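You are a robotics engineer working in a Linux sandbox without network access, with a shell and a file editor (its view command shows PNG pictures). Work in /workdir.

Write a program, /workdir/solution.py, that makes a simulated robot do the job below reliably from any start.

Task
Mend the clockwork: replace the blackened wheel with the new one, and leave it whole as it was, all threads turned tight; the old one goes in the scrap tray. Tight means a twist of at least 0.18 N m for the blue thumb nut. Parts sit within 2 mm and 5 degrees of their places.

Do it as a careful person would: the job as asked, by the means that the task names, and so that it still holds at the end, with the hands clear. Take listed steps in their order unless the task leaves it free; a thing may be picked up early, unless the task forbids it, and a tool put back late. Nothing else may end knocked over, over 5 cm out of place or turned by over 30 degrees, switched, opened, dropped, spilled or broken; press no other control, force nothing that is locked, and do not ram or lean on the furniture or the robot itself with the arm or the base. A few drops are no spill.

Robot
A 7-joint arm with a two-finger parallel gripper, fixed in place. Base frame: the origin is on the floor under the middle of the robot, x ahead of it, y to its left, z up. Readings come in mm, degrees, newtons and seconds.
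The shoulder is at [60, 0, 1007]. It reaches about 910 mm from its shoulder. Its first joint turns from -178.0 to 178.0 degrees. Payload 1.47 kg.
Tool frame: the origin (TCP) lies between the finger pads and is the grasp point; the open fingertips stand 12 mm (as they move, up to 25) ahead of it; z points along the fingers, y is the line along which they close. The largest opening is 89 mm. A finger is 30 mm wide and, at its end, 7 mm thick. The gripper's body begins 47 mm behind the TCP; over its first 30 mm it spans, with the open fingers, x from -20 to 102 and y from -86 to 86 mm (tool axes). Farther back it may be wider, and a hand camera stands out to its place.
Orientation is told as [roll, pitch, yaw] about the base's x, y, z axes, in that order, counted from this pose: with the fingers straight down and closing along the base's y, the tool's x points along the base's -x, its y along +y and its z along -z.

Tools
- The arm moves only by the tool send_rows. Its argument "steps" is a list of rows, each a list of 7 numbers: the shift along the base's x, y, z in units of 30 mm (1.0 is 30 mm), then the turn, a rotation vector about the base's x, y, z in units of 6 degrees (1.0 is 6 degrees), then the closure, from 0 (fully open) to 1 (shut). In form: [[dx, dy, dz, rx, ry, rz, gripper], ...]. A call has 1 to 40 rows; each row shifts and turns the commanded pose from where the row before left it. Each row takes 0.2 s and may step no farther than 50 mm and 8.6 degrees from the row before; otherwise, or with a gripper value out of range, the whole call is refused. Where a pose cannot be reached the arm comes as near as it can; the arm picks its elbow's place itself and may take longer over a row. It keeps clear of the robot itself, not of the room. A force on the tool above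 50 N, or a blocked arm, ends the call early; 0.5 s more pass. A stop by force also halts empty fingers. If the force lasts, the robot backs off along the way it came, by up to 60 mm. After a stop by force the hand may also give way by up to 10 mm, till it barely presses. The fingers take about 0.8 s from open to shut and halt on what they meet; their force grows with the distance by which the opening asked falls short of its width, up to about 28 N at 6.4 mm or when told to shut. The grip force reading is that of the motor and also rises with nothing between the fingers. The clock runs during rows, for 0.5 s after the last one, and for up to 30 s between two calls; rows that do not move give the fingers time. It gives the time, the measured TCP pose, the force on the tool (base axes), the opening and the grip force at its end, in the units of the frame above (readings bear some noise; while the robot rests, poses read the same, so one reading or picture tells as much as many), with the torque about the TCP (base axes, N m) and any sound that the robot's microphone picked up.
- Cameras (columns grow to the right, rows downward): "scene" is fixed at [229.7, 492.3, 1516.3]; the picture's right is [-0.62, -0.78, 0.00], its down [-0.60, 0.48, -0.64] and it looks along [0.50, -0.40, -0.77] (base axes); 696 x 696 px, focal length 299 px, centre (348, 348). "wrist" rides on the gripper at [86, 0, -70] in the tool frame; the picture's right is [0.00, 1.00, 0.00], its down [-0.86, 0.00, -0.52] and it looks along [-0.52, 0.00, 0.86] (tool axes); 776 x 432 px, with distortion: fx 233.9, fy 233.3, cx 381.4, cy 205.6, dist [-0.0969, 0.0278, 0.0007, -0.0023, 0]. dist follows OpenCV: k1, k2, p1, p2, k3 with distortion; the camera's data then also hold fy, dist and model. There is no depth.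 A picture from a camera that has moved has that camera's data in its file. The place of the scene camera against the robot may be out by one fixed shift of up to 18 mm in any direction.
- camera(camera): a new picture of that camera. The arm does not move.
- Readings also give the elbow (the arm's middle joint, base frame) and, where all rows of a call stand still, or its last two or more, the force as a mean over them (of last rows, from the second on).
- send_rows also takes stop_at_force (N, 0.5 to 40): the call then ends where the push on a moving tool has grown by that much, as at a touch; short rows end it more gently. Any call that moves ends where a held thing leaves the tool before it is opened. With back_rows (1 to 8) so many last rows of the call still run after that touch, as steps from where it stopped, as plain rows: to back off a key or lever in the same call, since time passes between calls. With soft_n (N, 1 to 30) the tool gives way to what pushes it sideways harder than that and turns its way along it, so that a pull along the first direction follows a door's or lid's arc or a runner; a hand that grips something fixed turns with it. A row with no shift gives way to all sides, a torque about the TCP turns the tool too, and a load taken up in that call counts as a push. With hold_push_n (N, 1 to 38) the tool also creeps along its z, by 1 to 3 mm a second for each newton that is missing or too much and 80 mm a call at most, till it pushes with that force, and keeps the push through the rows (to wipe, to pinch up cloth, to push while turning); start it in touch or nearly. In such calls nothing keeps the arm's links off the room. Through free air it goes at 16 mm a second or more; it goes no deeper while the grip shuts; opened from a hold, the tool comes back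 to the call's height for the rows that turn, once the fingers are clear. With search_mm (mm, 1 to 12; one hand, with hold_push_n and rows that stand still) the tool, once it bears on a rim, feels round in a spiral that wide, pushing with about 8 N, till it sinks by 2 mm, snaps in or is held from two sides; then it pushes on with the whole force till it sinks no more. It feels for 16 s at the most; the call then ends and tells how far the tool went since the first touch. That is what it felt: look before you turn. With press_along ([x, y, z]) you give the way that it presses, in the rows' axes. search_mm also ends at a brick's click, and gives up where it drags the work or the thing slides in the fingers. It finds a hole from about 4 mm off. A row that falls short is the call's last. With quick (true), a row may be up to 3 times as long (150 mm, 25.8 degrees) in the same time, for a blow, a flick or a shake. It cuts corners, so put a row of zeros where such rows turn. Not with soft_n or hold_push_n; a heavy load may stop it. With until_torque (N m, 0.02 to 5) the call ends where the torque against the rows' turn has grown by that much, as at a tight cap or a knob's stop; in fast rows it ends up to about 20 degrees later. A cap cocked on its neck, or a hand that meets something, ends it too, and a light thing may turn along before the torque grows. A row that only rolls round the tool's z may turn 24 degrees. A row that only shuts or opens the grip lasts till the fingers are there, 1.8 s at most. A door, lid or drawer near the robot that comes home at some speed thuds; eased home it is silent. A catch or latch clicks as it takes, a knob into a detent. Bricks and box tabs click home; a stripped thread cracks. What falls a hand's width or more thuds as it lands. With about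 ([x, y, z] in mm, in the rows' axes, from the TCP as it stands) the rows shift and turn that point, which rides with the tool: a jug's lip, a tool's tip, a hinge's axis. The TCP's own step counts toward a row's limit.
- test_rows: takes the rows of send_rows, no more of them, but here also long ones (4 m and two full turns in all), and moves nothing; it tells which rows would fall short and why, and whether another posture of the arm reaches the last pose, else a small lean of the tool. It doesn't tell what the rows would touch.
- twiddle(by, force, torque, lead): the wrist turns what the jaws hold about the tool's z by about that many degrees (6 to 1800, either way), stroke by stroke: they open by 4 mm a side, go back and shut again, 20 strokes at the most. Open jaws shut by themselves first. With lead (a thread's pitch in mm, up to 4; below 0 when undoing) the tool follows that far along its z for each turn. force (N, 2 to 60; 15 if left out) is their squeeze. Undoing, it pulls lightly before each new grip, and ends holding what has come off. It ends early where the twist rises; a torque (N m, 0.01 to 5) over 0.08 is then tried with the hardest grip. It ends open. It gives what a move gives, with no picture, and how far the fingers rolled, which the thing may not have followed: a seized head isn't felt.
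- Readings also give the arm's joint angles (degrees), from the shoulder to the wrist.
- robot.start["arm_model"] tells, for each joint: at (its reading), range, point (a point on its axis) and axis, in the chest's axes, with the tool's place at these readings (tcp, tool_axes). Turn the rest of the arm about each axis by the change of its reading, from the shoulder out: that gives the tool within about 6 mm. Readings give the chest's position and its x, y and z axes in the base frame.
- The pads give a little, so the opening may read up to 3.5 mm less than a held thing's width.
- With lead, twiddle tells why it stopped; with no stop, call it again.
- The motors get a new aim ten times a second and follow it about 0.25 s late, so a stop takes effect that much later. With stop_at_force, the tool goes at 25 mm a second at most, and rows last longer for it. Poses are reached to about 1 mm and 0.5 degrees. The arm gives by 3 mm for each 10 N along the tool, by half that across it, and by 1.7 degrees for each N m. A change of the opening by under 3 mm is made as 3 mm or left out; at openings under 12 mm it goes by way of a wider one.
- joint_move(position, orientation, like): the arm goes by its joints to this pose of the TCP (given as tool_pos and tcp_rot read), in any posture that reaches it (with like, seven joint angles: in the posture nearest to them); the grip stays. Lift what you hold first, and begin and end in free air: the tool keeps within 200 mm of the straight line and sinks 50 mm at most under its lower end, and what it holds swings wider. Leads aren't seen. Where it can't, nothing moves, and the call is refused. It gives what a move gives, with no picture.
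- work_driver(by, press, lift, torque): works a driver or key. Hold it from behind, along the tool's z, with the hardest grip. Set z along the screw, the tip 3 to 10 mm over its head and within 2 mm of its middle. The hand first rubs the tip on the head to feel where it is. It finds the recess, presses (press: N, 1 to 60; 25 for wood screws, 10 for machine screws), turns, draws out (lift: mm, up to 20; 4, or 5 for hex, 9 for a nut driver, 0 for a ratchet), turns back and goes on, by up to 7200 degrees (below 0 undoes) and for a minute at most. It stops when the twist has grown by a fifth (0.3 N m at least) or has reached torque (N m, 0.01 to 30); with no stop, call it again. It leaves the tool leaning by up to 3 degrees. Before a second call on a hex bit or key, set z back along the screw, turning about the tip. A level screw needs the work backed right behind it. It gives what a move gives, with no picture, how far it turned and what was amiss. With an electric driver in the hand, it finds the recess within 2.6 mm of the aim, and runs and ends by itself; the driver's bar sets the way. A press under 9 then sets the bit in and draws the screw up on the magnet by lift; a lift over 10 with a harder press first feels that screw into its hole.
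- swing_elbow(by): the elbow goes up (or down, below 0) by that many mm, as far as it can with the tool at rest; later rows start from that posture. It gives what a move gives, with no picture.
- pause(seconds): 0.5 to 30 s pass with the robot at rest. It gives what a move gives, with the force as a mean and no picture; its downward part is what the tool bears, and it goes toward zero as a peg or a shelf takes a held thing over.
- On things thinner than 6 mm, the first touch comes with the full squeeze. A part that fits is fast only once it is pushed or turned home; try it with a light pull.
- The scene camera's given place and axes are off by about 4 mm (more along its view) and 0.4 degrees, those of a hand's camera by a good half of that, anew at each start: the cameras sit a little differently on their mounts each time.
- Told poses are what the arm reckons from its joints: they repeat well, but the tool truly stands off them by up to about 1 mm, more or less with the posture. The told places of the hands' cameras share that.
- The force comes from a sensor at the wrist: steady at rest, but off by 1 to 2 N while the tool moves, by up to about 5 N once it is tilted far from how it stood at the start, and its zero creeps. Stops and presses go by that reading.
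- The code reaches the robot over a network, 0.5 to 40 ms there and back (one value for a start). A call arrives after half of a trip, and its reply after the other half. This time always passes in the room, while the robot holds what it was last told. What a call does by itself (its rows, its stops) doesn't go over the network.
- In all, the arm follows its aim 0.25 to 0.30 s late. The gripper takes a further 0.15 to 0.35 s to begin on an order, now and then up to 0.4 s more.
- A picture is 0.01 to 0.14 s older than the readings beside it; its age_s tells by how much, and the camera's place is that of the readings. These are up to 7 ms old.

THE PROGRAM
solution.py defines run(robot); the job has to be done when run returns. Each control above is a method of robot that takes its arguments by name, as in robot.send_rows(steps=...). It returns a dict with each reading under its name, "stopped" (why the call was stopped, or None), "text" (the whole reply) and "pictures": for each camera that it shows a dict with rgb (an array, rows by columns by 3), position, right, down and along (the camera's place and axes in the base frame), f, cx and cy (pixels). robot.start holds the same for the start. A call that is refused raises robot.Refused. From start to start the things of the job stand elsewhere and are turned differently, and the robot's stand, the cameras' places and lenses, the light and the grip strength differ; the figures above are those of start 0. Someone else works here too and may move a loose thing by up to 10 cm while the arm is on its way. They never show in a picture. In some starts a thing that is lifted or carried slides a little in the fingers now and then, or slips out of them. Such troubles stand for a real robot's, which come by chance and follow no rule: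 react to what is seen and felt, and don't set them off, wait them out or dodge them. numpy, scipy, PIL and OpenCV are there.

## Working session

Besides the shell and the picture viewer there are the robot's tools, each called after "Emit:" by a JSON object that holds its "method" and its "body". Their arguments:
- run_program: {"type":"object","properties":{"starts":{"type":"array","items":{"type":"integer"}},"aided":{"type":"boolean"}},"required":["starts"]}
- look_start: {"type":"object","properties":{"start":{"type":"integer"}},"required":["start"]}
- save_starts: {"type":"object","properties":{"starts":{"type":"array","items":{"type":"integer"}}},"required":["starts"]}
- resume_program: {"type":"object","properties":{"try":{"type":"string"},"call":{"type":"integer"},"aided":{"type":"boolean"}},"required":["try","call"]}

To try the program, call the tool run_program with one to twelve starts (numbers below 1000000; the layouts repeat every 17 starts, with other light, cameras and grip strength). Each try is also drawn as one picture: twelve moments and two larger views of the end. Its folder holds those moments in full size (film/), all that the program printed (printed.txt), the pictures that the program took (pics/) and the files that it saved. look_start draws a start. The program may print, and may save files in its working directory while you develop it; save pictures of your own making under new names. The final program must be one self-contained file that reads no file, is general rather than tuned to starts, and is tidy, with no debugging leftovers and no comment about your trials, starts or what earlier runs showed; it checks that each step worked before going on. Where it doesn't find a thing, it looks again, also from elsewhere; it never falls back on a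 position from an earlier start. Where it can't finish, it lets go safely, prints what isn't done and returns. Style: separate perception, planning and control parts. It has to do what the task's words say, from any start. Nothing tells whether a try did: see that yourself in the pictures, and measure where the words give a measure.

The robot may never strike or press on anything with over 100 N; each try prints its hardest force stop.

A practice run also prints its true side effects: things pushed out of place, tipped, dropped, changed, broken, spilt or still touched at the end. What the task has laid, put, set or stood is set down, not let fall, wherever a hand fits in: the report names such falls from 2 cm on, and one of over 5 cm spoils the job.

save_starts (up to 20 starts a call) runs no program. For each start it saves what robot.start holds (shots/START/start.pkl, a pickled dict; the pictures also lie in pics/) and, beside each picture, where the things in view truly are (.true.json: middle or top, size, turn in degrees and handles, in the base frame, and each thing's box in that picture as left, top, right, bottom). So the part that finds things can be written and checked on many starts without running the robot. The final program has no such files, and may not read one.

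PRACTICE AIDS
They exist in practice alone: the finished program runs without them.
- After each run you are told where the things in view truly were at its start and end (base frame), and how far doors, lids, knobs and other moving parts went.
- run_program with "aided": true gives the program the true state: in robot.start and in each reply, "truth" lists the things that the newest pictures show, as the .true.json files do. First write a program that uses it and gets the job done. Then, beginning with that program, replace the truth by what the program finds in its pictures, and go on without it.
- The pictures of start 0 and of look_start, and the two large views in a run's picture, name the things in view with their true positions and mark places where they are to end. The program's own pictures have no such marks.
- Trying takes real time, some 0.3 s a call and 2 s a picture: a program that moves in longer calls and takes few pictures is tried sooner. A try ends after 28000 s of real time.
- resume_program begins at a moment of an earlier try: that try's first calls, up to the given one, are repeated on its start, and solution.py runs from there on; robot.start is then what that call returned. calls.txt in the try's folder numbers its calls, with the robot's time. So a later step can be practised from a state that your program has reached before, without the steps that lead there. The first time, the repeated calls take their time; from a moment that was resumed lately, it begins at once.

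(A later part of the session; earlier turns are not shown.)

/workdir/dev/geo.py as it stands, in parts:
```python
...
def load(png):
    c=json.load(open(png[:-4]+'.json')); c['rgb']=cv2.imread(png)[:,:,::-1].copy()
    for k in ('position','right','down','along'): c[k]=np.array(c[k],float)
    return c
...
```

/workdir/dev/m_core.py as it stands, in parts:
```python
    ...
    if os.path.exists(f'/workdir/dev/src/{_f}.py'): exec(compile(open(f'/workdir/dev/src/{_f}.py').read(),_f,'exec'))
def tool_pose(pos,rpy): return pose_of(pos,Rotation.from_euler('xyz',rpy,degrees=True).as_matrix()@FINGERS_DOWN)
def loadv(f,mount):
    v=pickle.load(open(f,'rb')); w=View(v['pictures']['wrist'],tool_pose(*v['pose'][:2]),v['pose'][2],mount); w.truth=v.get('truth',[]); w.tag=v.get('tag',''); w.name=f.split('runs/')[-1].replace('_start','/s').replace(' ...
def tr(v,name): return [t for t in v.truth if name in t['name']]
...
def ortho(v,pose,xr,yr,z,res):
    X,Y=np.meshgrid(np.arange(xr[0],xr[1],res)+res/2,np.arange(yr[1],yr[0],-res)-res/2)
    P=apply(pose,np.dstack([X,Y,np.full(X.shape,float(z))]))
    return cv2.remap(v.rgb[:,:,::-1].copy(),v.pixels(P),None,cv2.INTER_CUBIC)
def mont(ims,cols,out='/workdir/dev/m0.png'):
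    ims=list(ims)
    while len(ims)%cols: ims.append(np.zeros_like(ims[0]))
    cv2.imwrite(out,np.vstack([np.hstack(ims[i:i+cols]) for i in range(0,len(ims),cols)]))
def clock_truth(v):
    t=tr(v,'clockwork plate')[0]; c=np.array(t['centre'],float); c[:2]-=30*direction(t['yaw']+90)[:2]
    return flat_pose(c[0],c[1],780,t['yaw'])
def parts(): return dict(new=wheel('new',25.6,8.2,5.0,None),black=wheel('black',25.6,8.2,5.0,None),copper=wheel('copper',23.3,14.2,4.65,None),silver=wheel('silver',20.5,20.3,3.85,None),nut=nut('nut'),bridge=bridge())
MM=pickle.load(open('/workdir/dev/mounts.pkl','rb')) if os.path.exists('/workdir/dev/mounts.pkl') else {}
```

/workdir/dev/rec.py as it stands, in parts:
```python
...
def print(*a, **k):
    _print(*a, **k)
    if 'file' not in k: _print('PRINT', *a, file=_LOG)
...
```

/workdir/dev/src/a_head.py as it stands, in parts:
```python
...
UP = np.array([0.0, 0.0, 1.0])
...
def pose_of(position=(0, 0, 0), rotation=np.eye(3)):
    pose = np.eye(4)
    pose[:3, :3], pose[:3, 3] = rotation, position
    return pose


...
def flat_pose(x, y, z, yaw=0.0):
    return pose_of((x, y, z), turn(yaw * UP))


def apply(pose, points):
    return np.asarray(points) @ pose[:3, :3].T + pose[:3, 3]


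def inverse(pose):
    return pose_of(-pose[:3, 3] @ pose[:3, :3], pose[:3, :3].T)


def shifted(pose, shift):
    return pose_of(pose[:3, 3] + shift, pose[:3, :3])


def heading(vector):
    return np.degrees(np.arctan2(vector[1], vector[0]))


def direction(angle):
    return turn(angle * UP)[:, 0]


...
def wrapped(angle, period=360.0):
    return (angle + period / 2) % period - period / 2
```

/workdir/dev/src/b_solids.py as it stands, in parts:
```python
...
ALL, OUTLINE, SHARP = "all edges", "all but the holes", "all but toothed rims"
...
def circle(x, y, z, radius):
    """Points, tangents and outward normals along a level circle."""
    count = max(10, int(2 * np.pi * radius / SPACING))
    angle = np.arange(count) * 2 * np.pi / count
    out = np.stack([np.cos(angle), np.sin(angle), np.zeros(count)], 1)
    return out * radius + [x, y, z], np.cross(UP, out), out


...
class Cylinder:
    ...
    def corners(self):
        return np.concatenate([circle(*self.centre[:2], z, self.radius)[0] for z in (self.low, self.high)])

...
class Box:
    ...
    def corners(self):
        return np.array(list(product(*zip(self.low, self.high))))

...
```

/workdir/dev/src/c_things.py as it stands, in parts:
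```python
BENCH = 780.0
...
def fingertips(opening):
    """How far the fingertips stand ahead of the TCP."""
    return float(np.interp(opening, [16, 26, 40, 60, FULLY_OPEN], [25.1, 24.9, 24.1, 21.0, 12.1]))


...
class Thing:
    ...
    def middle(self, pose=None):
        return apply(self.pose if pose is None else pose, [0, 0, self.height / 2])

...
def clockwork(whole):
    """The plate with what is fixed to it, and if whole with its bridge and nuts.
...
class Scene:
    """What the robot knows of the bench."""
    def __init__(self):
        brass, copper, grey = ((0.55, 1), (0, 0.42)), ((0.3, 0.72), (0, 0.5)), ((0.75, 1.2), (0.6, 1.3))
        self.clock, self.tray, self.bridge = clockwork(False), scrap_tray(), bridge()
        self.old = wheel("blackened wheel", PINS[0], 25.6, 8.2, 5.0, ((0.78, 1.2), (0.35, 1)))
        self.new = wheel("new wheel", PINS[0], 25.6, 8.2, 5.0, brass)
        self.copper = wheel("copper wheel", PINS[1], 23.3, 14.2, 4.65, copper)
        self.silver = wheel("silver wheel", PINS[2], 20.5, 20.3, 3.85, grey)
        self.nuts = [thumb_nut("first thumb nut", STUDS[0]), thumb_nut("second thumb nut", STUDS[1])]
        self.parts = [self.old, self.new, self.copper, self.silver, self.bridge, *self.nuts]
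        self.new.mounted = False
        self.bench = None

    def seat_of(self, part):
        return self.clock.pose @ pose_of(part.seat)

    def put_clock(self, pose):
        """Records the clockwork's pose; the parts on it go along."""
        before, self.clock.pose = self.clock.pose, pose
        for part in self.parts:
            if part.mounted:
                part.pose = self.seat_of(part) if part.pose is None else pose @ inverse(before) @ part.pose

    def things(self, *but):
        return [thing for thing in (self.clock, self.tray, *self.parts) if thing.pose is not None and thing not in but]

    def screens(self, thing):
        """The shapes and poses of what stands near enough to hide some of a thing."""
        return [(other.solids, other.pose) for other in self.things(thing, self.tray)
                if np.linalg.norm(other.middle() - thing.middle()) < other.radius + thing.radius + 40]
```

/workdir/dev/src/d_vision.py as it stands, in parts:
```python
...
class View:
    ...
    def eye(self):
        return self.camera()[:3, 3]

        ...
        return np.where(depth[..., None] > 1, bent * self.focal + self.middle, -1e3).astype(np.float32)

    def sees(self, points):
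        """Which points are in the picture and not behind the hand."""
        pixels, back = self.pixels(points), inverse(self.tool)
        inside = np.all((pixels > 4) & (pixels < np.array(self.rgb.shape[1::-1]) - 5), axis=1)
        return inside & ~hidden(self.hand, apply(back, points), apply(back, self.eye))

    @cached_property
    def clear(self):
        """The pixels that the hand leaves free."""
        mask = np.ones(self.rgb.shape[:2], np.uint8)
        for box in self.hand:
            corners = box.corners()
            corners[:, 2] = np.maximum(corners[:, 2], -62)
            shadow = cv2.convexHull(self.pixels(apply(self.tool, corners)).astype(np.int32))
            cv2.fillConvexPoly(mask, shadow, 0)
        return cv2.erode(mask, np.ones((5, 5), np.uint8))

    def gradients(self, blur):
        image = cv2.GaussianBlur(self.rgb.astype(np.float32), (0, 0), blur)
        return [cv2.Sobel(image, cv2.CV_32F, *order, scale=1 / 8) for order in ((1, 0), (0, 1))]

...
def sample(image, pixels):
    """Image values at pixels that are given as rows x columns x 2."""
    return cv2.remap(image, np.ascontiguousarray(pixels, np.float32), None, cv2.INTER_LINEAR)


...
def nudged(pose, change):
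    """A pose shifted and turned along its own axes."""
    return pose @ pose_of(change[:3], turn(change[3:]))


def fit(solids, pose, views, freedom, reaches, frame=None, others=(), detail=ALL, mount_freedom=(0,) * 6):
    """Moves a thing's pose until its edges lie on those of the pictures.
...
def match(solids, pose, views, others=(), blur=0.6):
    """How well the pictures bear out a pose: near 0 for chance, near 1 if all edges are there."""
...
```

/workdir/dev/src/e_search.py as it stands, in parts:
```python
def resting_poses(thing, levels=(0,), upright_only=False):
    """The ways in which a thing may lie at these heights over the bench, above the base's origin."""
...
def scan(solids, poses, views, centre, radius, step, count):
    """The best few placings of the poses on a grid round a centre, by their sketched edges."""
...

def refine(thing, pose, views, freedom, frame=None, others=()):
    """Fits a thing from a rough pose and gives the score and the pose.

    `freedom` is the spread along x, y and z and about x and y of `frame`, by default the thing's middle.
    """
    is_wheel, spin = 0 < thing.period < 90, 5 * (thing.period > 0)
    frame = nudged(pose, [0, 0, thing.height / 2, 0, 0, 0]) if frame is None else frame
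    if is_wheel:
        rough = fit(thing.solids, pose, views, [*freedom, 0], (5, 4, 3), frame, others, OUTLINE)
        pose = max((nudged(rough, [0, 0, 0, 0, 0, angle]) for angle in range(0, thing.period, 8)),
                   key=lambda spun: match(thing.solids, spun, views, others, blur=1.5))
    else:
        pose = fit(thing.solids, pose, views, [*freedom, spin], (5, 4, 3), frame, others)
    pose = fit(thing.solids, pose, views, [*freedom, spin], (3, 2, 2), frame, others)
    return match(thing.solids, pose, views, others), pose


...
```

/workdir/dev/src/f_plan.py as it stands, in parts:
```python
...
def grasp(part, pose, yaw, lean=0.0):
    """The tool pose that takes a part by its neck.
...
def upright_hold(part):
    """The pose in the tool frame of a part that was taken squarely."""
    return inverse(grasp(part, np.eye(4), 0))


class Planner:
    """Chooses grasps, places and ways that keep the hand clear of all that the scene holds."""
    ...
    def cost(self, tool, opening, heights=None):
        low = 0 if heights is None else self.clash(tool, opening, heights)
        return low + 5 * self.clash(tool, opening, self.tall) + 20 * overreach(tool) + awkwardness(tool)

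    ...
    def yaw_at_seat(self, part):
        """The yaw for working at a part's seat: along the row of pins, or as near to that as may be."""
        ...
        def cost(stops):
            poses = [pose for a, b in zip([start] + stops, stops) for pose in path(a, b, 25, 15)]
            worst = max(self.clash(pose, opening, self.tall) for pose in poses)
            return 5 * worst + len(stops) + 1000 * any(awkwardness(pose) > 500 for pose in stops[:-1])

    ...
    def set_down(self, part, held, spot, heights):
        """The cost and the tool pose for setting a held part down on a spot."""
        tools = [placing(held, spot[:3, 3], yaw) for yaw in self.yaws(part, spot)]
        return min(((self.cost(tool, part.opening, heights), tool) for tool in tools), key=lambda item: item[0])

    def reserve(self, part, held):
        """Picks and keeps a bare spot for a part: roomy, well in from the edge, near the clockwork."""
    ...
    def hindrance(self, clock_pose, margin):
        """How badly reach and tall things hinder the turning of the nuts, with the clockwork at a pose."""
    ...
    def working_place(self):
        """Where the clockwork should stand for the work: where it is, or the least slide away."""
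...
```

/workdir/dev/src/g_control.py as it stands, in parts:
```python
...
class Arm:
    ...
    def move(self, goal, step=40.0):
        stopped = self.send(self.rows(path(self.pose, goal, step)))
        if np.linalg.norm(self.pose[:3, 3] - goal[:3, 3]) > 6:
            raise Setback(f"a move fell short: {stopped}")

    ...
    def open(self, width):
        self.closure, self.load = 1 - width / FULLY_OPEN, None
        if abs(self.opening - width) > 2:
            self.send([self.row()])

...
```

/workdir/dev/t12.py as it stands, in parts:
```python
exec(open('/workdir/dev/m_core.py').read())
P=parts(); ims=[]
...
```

View /workdir/start0/pics/000_scene.png

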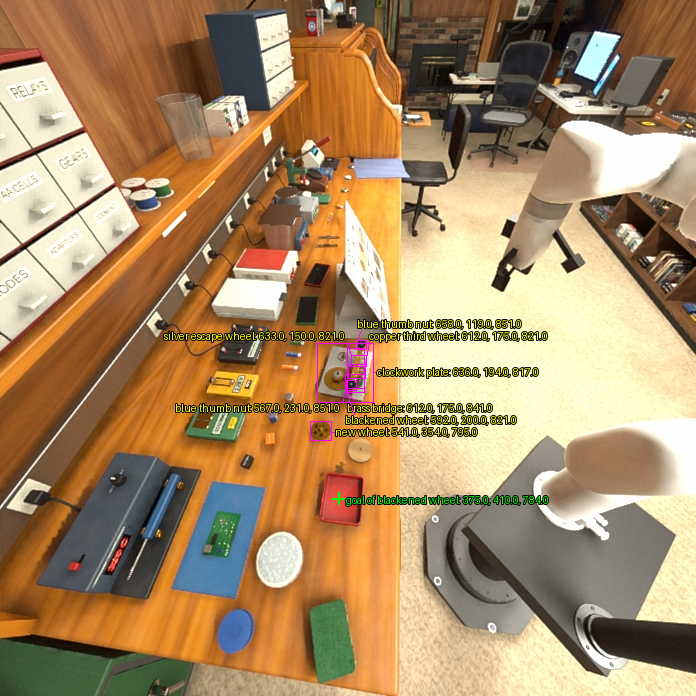

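```bash
cd /workdir; python - <<'EOF'
s=open('dev/src/e_search.py').read()
s=s[:s.index('def refine(')]
open('dev/src/e_search.py','w').write(s)
EOF
cat >> dev/src/e_search.py <<'EOF'
def refine(thing, pose, views, freedom, axes=None, others=()):
    """Fits a thing from a rough pose and gives the score and the pose.

    `freedom` is the spread along x, y and z and about x and y, in the thing's own axes or in `axes`.
    """
    is_wheel, spin = 0 < thing.period < 90, 5 * (thing.period > 0)
    frame = pose_of(thing.middle(pose), pose[:3, :3] if axes is None else axes)
    if is_wheel:
        rough = fit(thing.solids, pose, views, [*freedom, 0], (5, 4, 3), frame, others, OUTLINE)
        pose = max((nudged(rough, [0, 0, 0, 0, 0, angle]) for angle in range(0, thing.period, 8)),
                   key=lambda spun: match(thing.solids, spun, views, others, blur=1.5))
    else:
        pose = fit(thing.solids, pose, views, [*freedom, spin], (5, 4, 3), frame, others)
    pose = fit(thing.solids, pose, views, [*freedom, spin], (3, 2, 2), frame, others)
    return match(thing.solids, pose, views, others), pose


def best_of(findings):
    return max(findings, key=lambda finding: finding[0])


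def colour_at(view, points):
    """The median colour of a picture at those of the points that it shows, or None."""
    points = points[view.sees(points)]
    if len(points) < 5:
        return None
    return np.median(sample(view.rgb, view.pixels(points)[None])[0], 0)


def has_its_colour(thing, pose, views):
    """Whether a thing at this pose has its tint in at least one view; glare is not judged."""
    if thing.tint is None:
        return True
    colours = [colour_at(view, apply(pose, thing.painted)) for view in views]
    shares = [colour[1:] / max(colour[0], 1) for colour in colours if colour is not None and colour.max() < 235]
    low, high = np.transpose(thing.tint)
    return not shares or any(np.all((low <= share) & (share <= high)) for share in shares)


def search(thing, views, centre, radius, levels=(0,), count=6, upright_only=False):
    """The scores and poses at which a loose thing may lie round a centre, the likeliest first."""
    if not isinstance(thing, Part):
        step, freedom = 7, [7, 7, 0, 0, 0]
    elif thing.radius > 40:
        step, freedom = 4, [6, 6, 2, 2, 2]
    else:
        step, freedom = 3, [4, 4, 4, 8, 8]
    rough = scan(thing.solids, resting_poses(thing, levels, upright_only), views, centre, radius, step, count)
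    found = [refine(thing, pose, views, freedom) for pose in rough]
    return sorted((item for item in found if has_its_colour(thing, item[1], views)), key=lambda item: -item[0])


def calibrate(pose, views):
    """Fits the whole clockwork together with the camera's mount."""
    solids = clockwork(True).solids
    pose = fit(solids, pose, views, [8, 8, 0, 0, 0, 4], (9, 7, 5, 4, 3, 2, 2, 2), mount_freedom=[2.5] * 3 + [0.3] * 3)
    return match(solids, pose, views), pose


def track_clock(scene, views):
    """Fits the clockwork near the place where it was last seen."""
    clock, others = scene.clock, scene.screens(scene.clock)
    flat = flat_pose(*clock.pose[:2, 3], BENCH, heading(clock.pose[:, 0]))
    pose = fit(clock.solids, flat, views, [3, 3, 0.7, 0, 0, 2], (6, 4, 3, 2, 2), others=others)
    return match(clock.solids, pose, views, others), pose


def on_its_pin(scene, part, views):
    """Fits a part that is on its pin or stud, at any height."""
    others = [(thing.solids, thing.pose) for thing in scene.things(part, scene.tray)
              if thing is scene.clock or thing.mounted]
    return best_of(refine(part, shifted(scene.seat_of(part), rise * UP), views, [0.15, 0.15, 3, 0, 0], others=others)
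                   for rise in np.arange(0, 15, 3.5))


def in_hand(part, view):
    """Fits a held part, which may have slid or swung between the pads."""
    axes = view.tool[:3, :3]
    pads = view.tool @ pose_of((0, 0, fingertips(part.width) - 5))

    def attempt(depth, swing):
        start = nudged(pads, [0, 0, depth, 0, swing, 0]) @ inverse(pads) @ part.pose
        return refine(part, start, [view], [1, 1.5, 3, 0, 1.5], axes)

    score, pose = best_of(attempt(depth, 0) for depth in (0, 3.5, 7))
    swung = best_of(attempt(2, swing) for swing in (-15, -6, 6, 15))
    if swung[0] > score + 0.06:
        score, pose = swung
    for _ in range(2):
        frame = pose_of(part.middle(pose), axes)
        pose = fit(part.solids, pose, [view], [1.5, 1.5, 2.5, 0, 1, 3 * (part.period > 0)], (2, 2, 1.5), frame,
                   detail=SHARP)
    return score, pose


def hsv(rgb):
    return cv2.cvtColor(np.float32(rgb), cv2.COLOR_RGB2HSV)


def keep_large(mask, area):
    """The connected patches of a mask that have at least so many cells."""
    _, labels, stats, _ = cv2.connectedComponentsWithStats(mask.astype(np.uint8), connectivity=4)
    return (stats[:, cv2.CC_STAT_AREA] >= area)[labels] & (labels > 0)


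class BenchMap:
    """A top view of the bench.

    `inland` is each cell's distance behind the front edge. `fixed` is the height that the hand has to
    allow for what is neither bare wood nor a thing of the job: wide patches may be tall, the rest is low.
    """

    CELL, HALF = 4.0, 1100.0
    CLUTTER, TALL = 45.0, 230.0

    def __init__(self, views, scene):
        ticks = np.arange(-self.HALF, self.HALF, self.CELL)
        self.points = np.dstack([*np.meshgrid(ticks, ticks), np.full((len(ticks),) * 2, BENCH)])
        ring = circle(*apply(scene.clock.pose, [0, 30, 0]), 150)[0]
        colours = [colour for view in views if (colour := colour_at(view, ring)) is not None]
        wood = hsv([[np.median(colours, 0)]])[0, 0]
        votes, voters, glares = np.sum([self.vote(view, wood) for view in views], 0)
        bare = keep_large((votes > 0) & (votes >= 0.5 * voters), 1500)
        self.inland = self.behind_front_edge(bare)
        known = self.grown(self.draw([(thing, thing.pose) for thing in scene.things()]) > 0, 16)
        taken = keep_large(~bare & ~known, 10) & (self.inland > 8)
        doubtful = taken & ~((voters == 0) & (glares > 0))
        tall = self.grown(cv2.morphologyEx(doubtful.astype(np.uint8), cv2.MORPH_OPEN, self.disc(32)), 12)
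        self.fixed = np.maximum(taken * self.CLUTTER, (tall & taken) * self.TALL).astype(np.float32)

    def vote(self, view, wood):
        """The cells that a view shows as bare wood, those that it can judge, and those lost in glare."""
        hue, saturation, value = cv2.split(hsv(cv2.GaussianBlur(view.rgb, (0, 0), 1.0)))
        slope = np.sqrt(sum(np.sum(part ** 2, 2) for part in view.gradients(1.0)))
        even = slope < 3 + value / 45
        like_wood = even & (np.abs(wrapped(hue - wood[0])) < 10) & (saturation > 0.7 * wood[1])
        glare = even & ~like_wood & (value > wood[2])
        pixels = view.pixels(self.points)
        steep = np.linalg.norm((self.points - view.eye)[..., :2], axis=2) < 1.7 * (view.eye[2] - BENCH)
        judged, dazzled = (steep & (sample(view.clear & mask, pixels) > 0) for mask in (~glare, glare))
        shown = (judged & (sample(like_wood.astype(np.uint8), pixels) > 0)).astype(np.uint8)
        return keep_large(cv2.morphologyEx(shown, cv2.MORPH_OPEN, self.disc(8)), 500), judged, dazzled

    def behind_front_edge(self, bare):
        """The front edge is the line, facing the robot, that most of the bare wood's border lies on."""
        places = self.points[bare]
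        normals = [direction(angle) for angle in np.arange(-90, 90, 0.5)]
        normal = max(normals, key=lambda normal: np.sum(places @ normal < np.percentile(places @ normal, 0.3) + 10))
        return self.points @ normal - np.percentile(places @ normal, 0.3)

    def disc(self, radius):
        size = 2 * int(round(radius / self.CELL)) + 1
        return cv2.getStructuringElement(cv2.MORPH_ELLIPSE, (size, size))

    def grown(self, mask, radius):
        return cv2.dilate(mask.astype(np.uint8), self.disc(radius)) > 0

    def cells(self, points):
        """The columns and rows under points of the base frame."""
        cells = np.round((np.asarray(points)[..., :2] + self.HALF) / self.CELL).astype(np.int32)
        return np.clip(cells, 0, len(self.points) - 1)

    def read(self, grid, points):
        cells = self.cells(points)
        return grid[cells[..., 1], cells[..., 0]]

    def draw(self, placed):
        """A height grid of things at given poses."""
        heights = np.zeros(self.points.shape[:2], np.float32)
        clouds = [apply(pose, solid.corners()) for thing, pose in placed for solid in thing.solids]
        for cloud in sorted(clouds, key=lambda cloud: cloud[:, 2].max()):
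            cv2.fillConvexPoly(heights, cv2.convexHull(self.cells(cloud)), float(cloud[:, 2].max() - BENCH))
        return heights


EOF
python - <<'EOF'
s=open('/workdir/dev/m_core.py').read()
s=s.replace("def tool_pose(pos,rpy)","def told_pose(pos,rpy)").replace("tool_pose(*v['pose'][:2])","told_pose(*v['pose'][:2])")
import re
i=s.index('def parts()'); j=s.index('\n',i)
s=s[:i]+"def parts():\n    S=Scene(); return dict(new=S.new,black=S.old,copper=S.copper,silver=S.silver,nut=S.nuts[0],bridge=S.bridge)"+s[j:]
open('/workdir/dev/m_core.py','w').write(s)
EOF
cat > dev/t13.py <<'EOF'
exec(open('/workdir/dev/m_core.py').read())
ims=[]
F=flat_pose(560,200,0,-45)
def build(s):
    mount=np.zeros(6)
    V=[loadv(f'/workdir/runs/011_start{s}/v00{i}.pkl',mount) for i in range(3)]
    scene=Scene(); t=time.time()
    R=search(clockwork(True),V,np.array([560,200]),330,count=3); scene.put_clock(R[0][1]); t1=time.time()
    T=search(scene.tray,V,np.array([450,300]),330); scene.tray.pose=T[0][1]; t2=time.time()
    N=search(scene.new,V,np.array([520,200]),250,levels=(0,8),upright_only=True); scene.new.pose=N[0][1]; t3=time.time()
    scene.bench=BenchMap(V,scene); t4=time.time()
    tt=lambda n:[x for v in V for x in tr(v,n)][0]
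    ct=clock_truth([v for v in V if tr(v,'clockwork plate')][0])
    print(s,'clock',[round(r[0],2) for r in R],(R[0][1]-ct)[:2,3].round(1),'tray',[round(r[0],2) for r in T],(T[0][1][:2,3]-tt('scrap')['top'][:2]).round(1),'new',[round(r[0],2) for r in N],(scene.new.middle()-tt('new wheel')['centre']).round(1),'t',np.diff([t,t1,t2,t3,t4]).round(1))
    return V,scene
def picture(V,scene,extra=()):
    M=scene.bench
    o=ortho(V[1],F,(-480,480),(-260,340),780,1.5)
    X,Y=np.meshgrid(np.arange(-480,480,1.5),np.arange(340,-260,-1.5)); P=apply(F,np.dstack([X,Y,0*X]))
    h=M.read(M.fixed,P); inl=M.read(M.inland,P)
    o[h==M.CLUTTER]=o[h==M.CLUTTER]//2+np.array([120,60,0],np.uint8)
    o[h==M.TALL]=o[h==M.TALL]//2+np.array([60,0,120],np.uint8)
    o[np.abs(inl)<2]=(0,255,0)
    for items,col in extra:
        d=(M.read(M.draw(items),P)>0).astype(np.uint8); cs,_=cv2.findContours(d,cv2.RETR_LIST,cv2.CHAIN_APPROX_NONE); cv2.drawContours(o,cs,-1,col,1)
    cv2.putText(o,V[0].name,(4,14),0,0.5,(0,255,0),1)
    return o
if __name__=='__main__':
    D={}
    for s in (1,2,3,5,9,12,13,15,16):
        V,scene=build(s); D[s]=(scene.clock.pose,scene.tray.pose,scene.new.pose); ims.append(picture(V,scene))
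    pickle.dump(D,open('/workdir/dev/d13.pkl','wb'))
    mont(ims,3)
EOF
python dev/t13.py
```

```text
1 clock [0.55, 0.2, 0.2] [-2.   0.6] tray [0.71, 0.61] [ 0.6 -3. ] new [0.52, 0.16] [-1.9 -1.  -4.6] t [16.3  5.1  1.9  0.4]
2 clock [0.71, 0.29, 0.25] [-3.3  0.1] tray [0.73, 0.61] [-1.4  0. ] new [0.51, 0.29, 0.21, 0.19, 0.16, 0.15] [-2.4 -0.7  0.2] t [14.1  3.5  1.3  0.3]
3 clock [0.68, 0.29, 0.24] [ 0. -1.] tray [0.7, 0.57] [ 0.3 -0.8] new [0.55, 0.23, 0.2, 0.15, 0.15] [-0.4 -1.4 -1.7] t [13.5  4.7  1.3  0.3]
5 clock [0.63, 0.22, 0.18] [-0.4  3. ] tray [0.74, 0.64] [-0.3  2.9] new [0.54, 0.21, 0.2, 0.16, 0.16] [-0.6  1.7 -4.7] t [14.2  3.9  1.2  0.3]
9 clock [0.56, 0.25, 0.18] [ 3.7 -5.1] tray [0.69, 0.58] [ 0.6 -2.8] new [0.49, 0.18, 0.17, 0.1] [ 3.  -1.3  6.1] t [13.9  4.9  1.7  0.3]
12 clock [0.74, 0.28, 0.25] [4.1 2.4] tray [0.79, 0.68] [1.2 3.7] new [0.57, 0.32, 0.18, 0.17] [1.4 2.6 1.5] t [13.7  3.4  1.3  0.2]
13 clock [0.73, 0.27, 0.23] [-2.4 -0. ] tray [0.74, 0.62] [-2.   0.4] new [0.58, 0.58, 0.17, 0.16, 0.14] [-2.  -0.7 -0.3] t [11.1  3.3  1.2  0.2]
15 clock [0.7, 0.24, 0.23] [-1.8  0.6] tray [0.66, 0.53] [ 3.  -1.4] new [0.54, 0.21, 0.18, 0.13] [ 2.1  0.5 -4.9] t [11.1  4.2  1.2  0.3]
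16 clock [0.72, 0.29, 0.25] [4.5 1.7] tray [0.71, 0.39] [6.5 3.9] new [0.61, 0.53, 0.31, 0.19] [ 5.2  3.5 -1.9] t [11.7  4.8  1.8  0.3]
```

View /workdir/dev/m0.png

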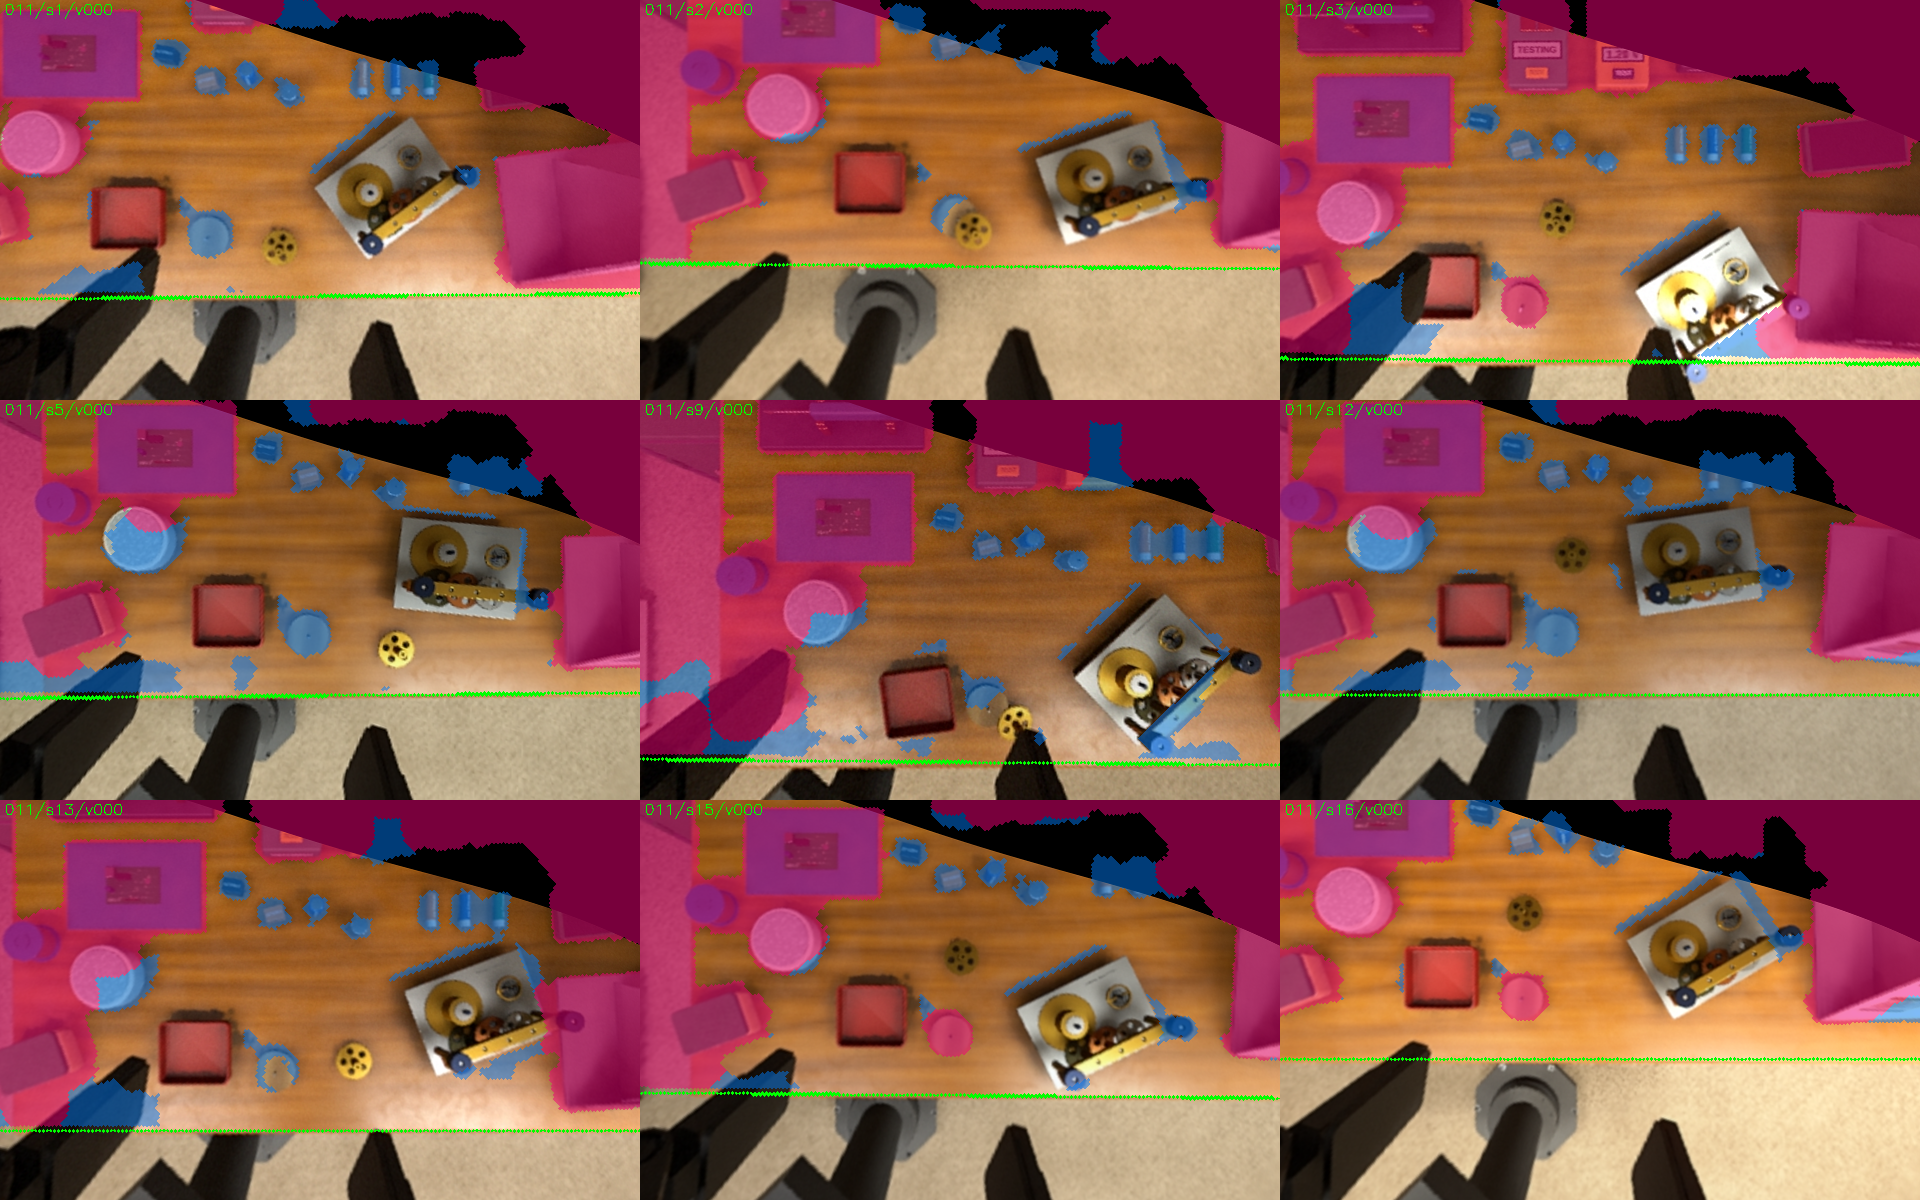

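```bash
cd /workdir; python - <<'EOF'
s=open('dev/src/e_search.py').read()
a=s.index("        votes, voters, glares =")
b=s.index("    def behind_front_edge")
new='''        votes, voters, glares, screens = np.sum([self.vote(view, wood, scene) for view in views], 0)
        bare = keep_large((votes > 0) & (votes >= 0.5 * voters), 1500)
        self.inland = self.behind_front_edge(bare)
        footprints = self.draw([(thing, thing.pose) for thing in scene.things()]) > 0
        known = self.grown(footprints, 16) | self.grown((voters == 0) & (screens > 0), 8)
        taken = keep_large(~bare & ~known, 10) & (self.inland > 8)
        doubtful = taken & ~((voters == 0) & (glares > 0))
        tall = self.grown(cv2.morphologyEx(doubtful.astype(np.uint8), cv2.MORPH_OPEN, self.disc(44)), 20)
        self.fixed = np.maximum(taken * self.CLUTTER, (tall & taken) * self.TALL).astype(np.float32)

    def vote(self, view, wood, scene):
        """The cells that a view shows as bare wood, can judge, loses in glare and has behind known things."""
        hue, saturation, value = cv2.split(hsv(cv2.GaussianBlur(view.rgb, (0, 0), 1.0)))
        slope = np.sqrt(sum(np.sum(part ** 2, 2) for part in view.gradients(1.0)))
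        even = slope < 3 + value / 45
        like_wood = even & (np.abs(wrapped(hue - wood[0])) < 10) & (saturation > 0.7 * wood[1])
        glare = even & ~like_wood & (value > wood[2])
        screen = view.covered([apply(thing.pose, solid.corners()) for thing in scene.things() for solid in thing.solids])
        pixels = view.pixels(self.points)
        steep = np.linalg.norm((self.points - view.eye)[..., :2], axis=2) < 1.7 * (view.eye[2] - BENCH)
        judged, dazzled, screened = (steep & (sample(view.clear & mask, pixels) > 0)
                                     for mask in (~glare & ~screen, glare, screen))
        shown = (judged & (sample(like_wood.astype(np.uint8), pixels) > 0)).astype(np.uint8)
        return keep_large(cv2.morphologyEx(shown, cv2.MORPH_OPEN, self.disc(8)), 500), judged, dazzled, screened

'''
s=s[:a]+new+s[b:]
open('dev/src/e_search.py','w').write(s)
s=open('dev/src/d_vision.py').read()
a=s.index("    @cached_property\n    def clear")
b=s.index("    def gradients")
new='''    def covered(self, clouds):
        """The pixels on or next to convex bodies, each given by its corners."""
        mask = np.zeros(self.rgb.shape[:2], np.uint8)
        for pixels in map(self.pixels, clouds):
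            if pixels.min() > -999:
                cv2.fillConvexPoly(mask, cv2.convexHull(pixels.astype(np.int32)), 1)
        return cv2.dilate(mask, np.ones((5, 5), np.uint8)) > 0

    @cached_property
    def clear(self):
        """The pixels that the hand leaves free."""
        before_camera = [np.maximum(box.corners(), [-np.inf, -np.inf, -62]) for box in self.hand]
        return np.uint8(~self.covered([apply(self.tool, corners) for corners in before_camera]))

'''
s=s[:a]+new+s[b:]
open('dev/src/d_vision.py','w').write(s)
EOF
cat > dev/t14.py <<'EOF'
__name__='x'; exec(open('/workdir/dev/t13.py').read())
D=pickle.load(open('/workdir/dev/d13.pkl','rb'))
for s in D:
    mount=np.zeros(6)
    V=[loadv(f'/workdir/runs/011_start{s}/v00{i}.pkl',mount) for i in range(3)]
    if s==1: print([v.clear.mean() for v in V])
    scene=Scene(); scene.put_clock(D[s][0]); scene.tray.pose,scene.new.pose=D[s][1:]
    scene.bench=BenchMap(V,scene); P=Planner(scene); t=time.time()
    home=scene.clock.pose; h0=P.hindrance(home,0); W=P.working_place(); t1=time.time(); scene.put_clock(W)
    for part in (scene.bridge,*scene.nuts,scene.silver,scene.copper): P.reserve(part,upright_hold(part))
    t2=time.time()
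    mv=apply(inverse(F),W[:3,3])-apply(inverse(F),home[:3,3])
    print(s,'hind',round(h0,1),'move(u,v)',mv[:2].round(),round(heading(W[:,0])-heading(home[:,0])),'after',round(P.hindrance(W,10),1),'seat yaws',[round(wrapped(P.yaw_at_seat(p)-heading(W[:,0]))) for p in (scene.bridge,scene.silver,scene.copper,scene.old)],
      'cost',[round(P.cost(grasp(p,scene.seat_of(p),P.yaw_at_seat(p)),p.opening),1) for p in (scene.bridge,scene.silver)],
      'spots',[round(P.set_down(p,upright_hold(p),sp,P.heights(p))[0],1) for p,sp in P.spots.items()],round(t1-t,1),round(t2-t1,1))
    ims.append(picture(V,scene,[([(scene.clock,W)],(255,255,255)),(list(P.spots.items()),(0,255,255))]))
mont(ims,3)
EOF
python dev/t14.py
```

```text
[np.float64(0.7815214537991599), np.float64(0.7788158648339061), np.float64(0.7785772241313479)]
1 hind 0.0 move(u,v) [0. 0.] 0 after 1.7 seat yaws [0, 0, 0, 0] cost [np.float64(1.0), np.float64(1.0)] spots [np.float64(0.6), np.float64(0.1), np.float64(0.1), np.float64(0.1), np.float64(0.0)] 0.0 2.1
2 hind 47.0 move(u,v) [-57. -34.] 0 after 0.0 seat yaws [0, 0, 0, 0] cost [np.float64(0.7), np.float64(0.7)] spots [np.float64(0.2), np.float64(0.0), np.float64(0.5), np.float64(0.1), np.float64(0.1)] 0.8 1.8
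3 hind 629.4 move(u,v) [-68. -34.] -12 after 0.0 seat yaws [0, 0, 0, 0] cost [np.float64(0.9), np.float64(0.9)] spots [np.float64(1.1), np.float64(0.2), np.float64(0.1), np.float64(0.1), np.float64(0.1)] 0.6 2.3
5 hind 22.6 move(u,v) [-17. -28.] 0 after 0.5 seat yaws [0, 0, 0, 0] cost [np.float64(0.2), np.float64(0.3)] spots [np.float64(0.2), np.float64(0.1), np.float64(0.1), np.float64(0.5), np.float64(0.1)] 0.6 2.3
9 hind 22.8 move(u,v) [-28. -17.] 0 after 0.7 seat yaws [-180, -180, -180, -180] cost [np.float64(3.3), np.float64(3.3)] spots [np.float64(0.7), np.float64(0.1), np.float64(0.0), np.float64(0.1), np.float64(0.3)] 0.6 2.3
12 hind 10.8 move(u,v) [-17. -17.] 0 after 0.0 seat yaws [0, 0, 0, 0] cost [np.float64(0.4), np.float64(0.4)] spots [np.float64(0.5), np.float64(0.1), np.float64(0.0), np.float64(0.1), np.float64(0.1)] 0.4 2.3
13 hind 687.6 move(u,v) [-40. -17.] 0 after 0.0 seat yaws [0, 0, 0, 0] cost [np.float64(0.8), np.float64(0.8)] spots [np.float64(0.5), np.float64(0.3), np.float64(0.0), np.float64(0.1), np.float64(0.1)] 0.6 2.4
15 hind 0.0 move(u,v) [0. 0.] 0 after 6.8 seat yaws [0, 0, 0, 0] cost [np.float64(0.9), np.float64(1.0)] spots [np.float64(0.2), np.float64(0.1), np.float64(0.1), np.float64(0.1), np.float64(0.0)] 0.0 2.4
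16 hind 56.0 move(u,v) [-28. -62.] 0 after 0.0 seat yaws [0, 0, 0, 0] cost [np.float64(0.9), np.float64(0.9)] spots [np.float64(2.3), np.float64(0.2), np.float64(0.1), np.float64(0.8), np.float64(0.0)] 0.9 2.4
```

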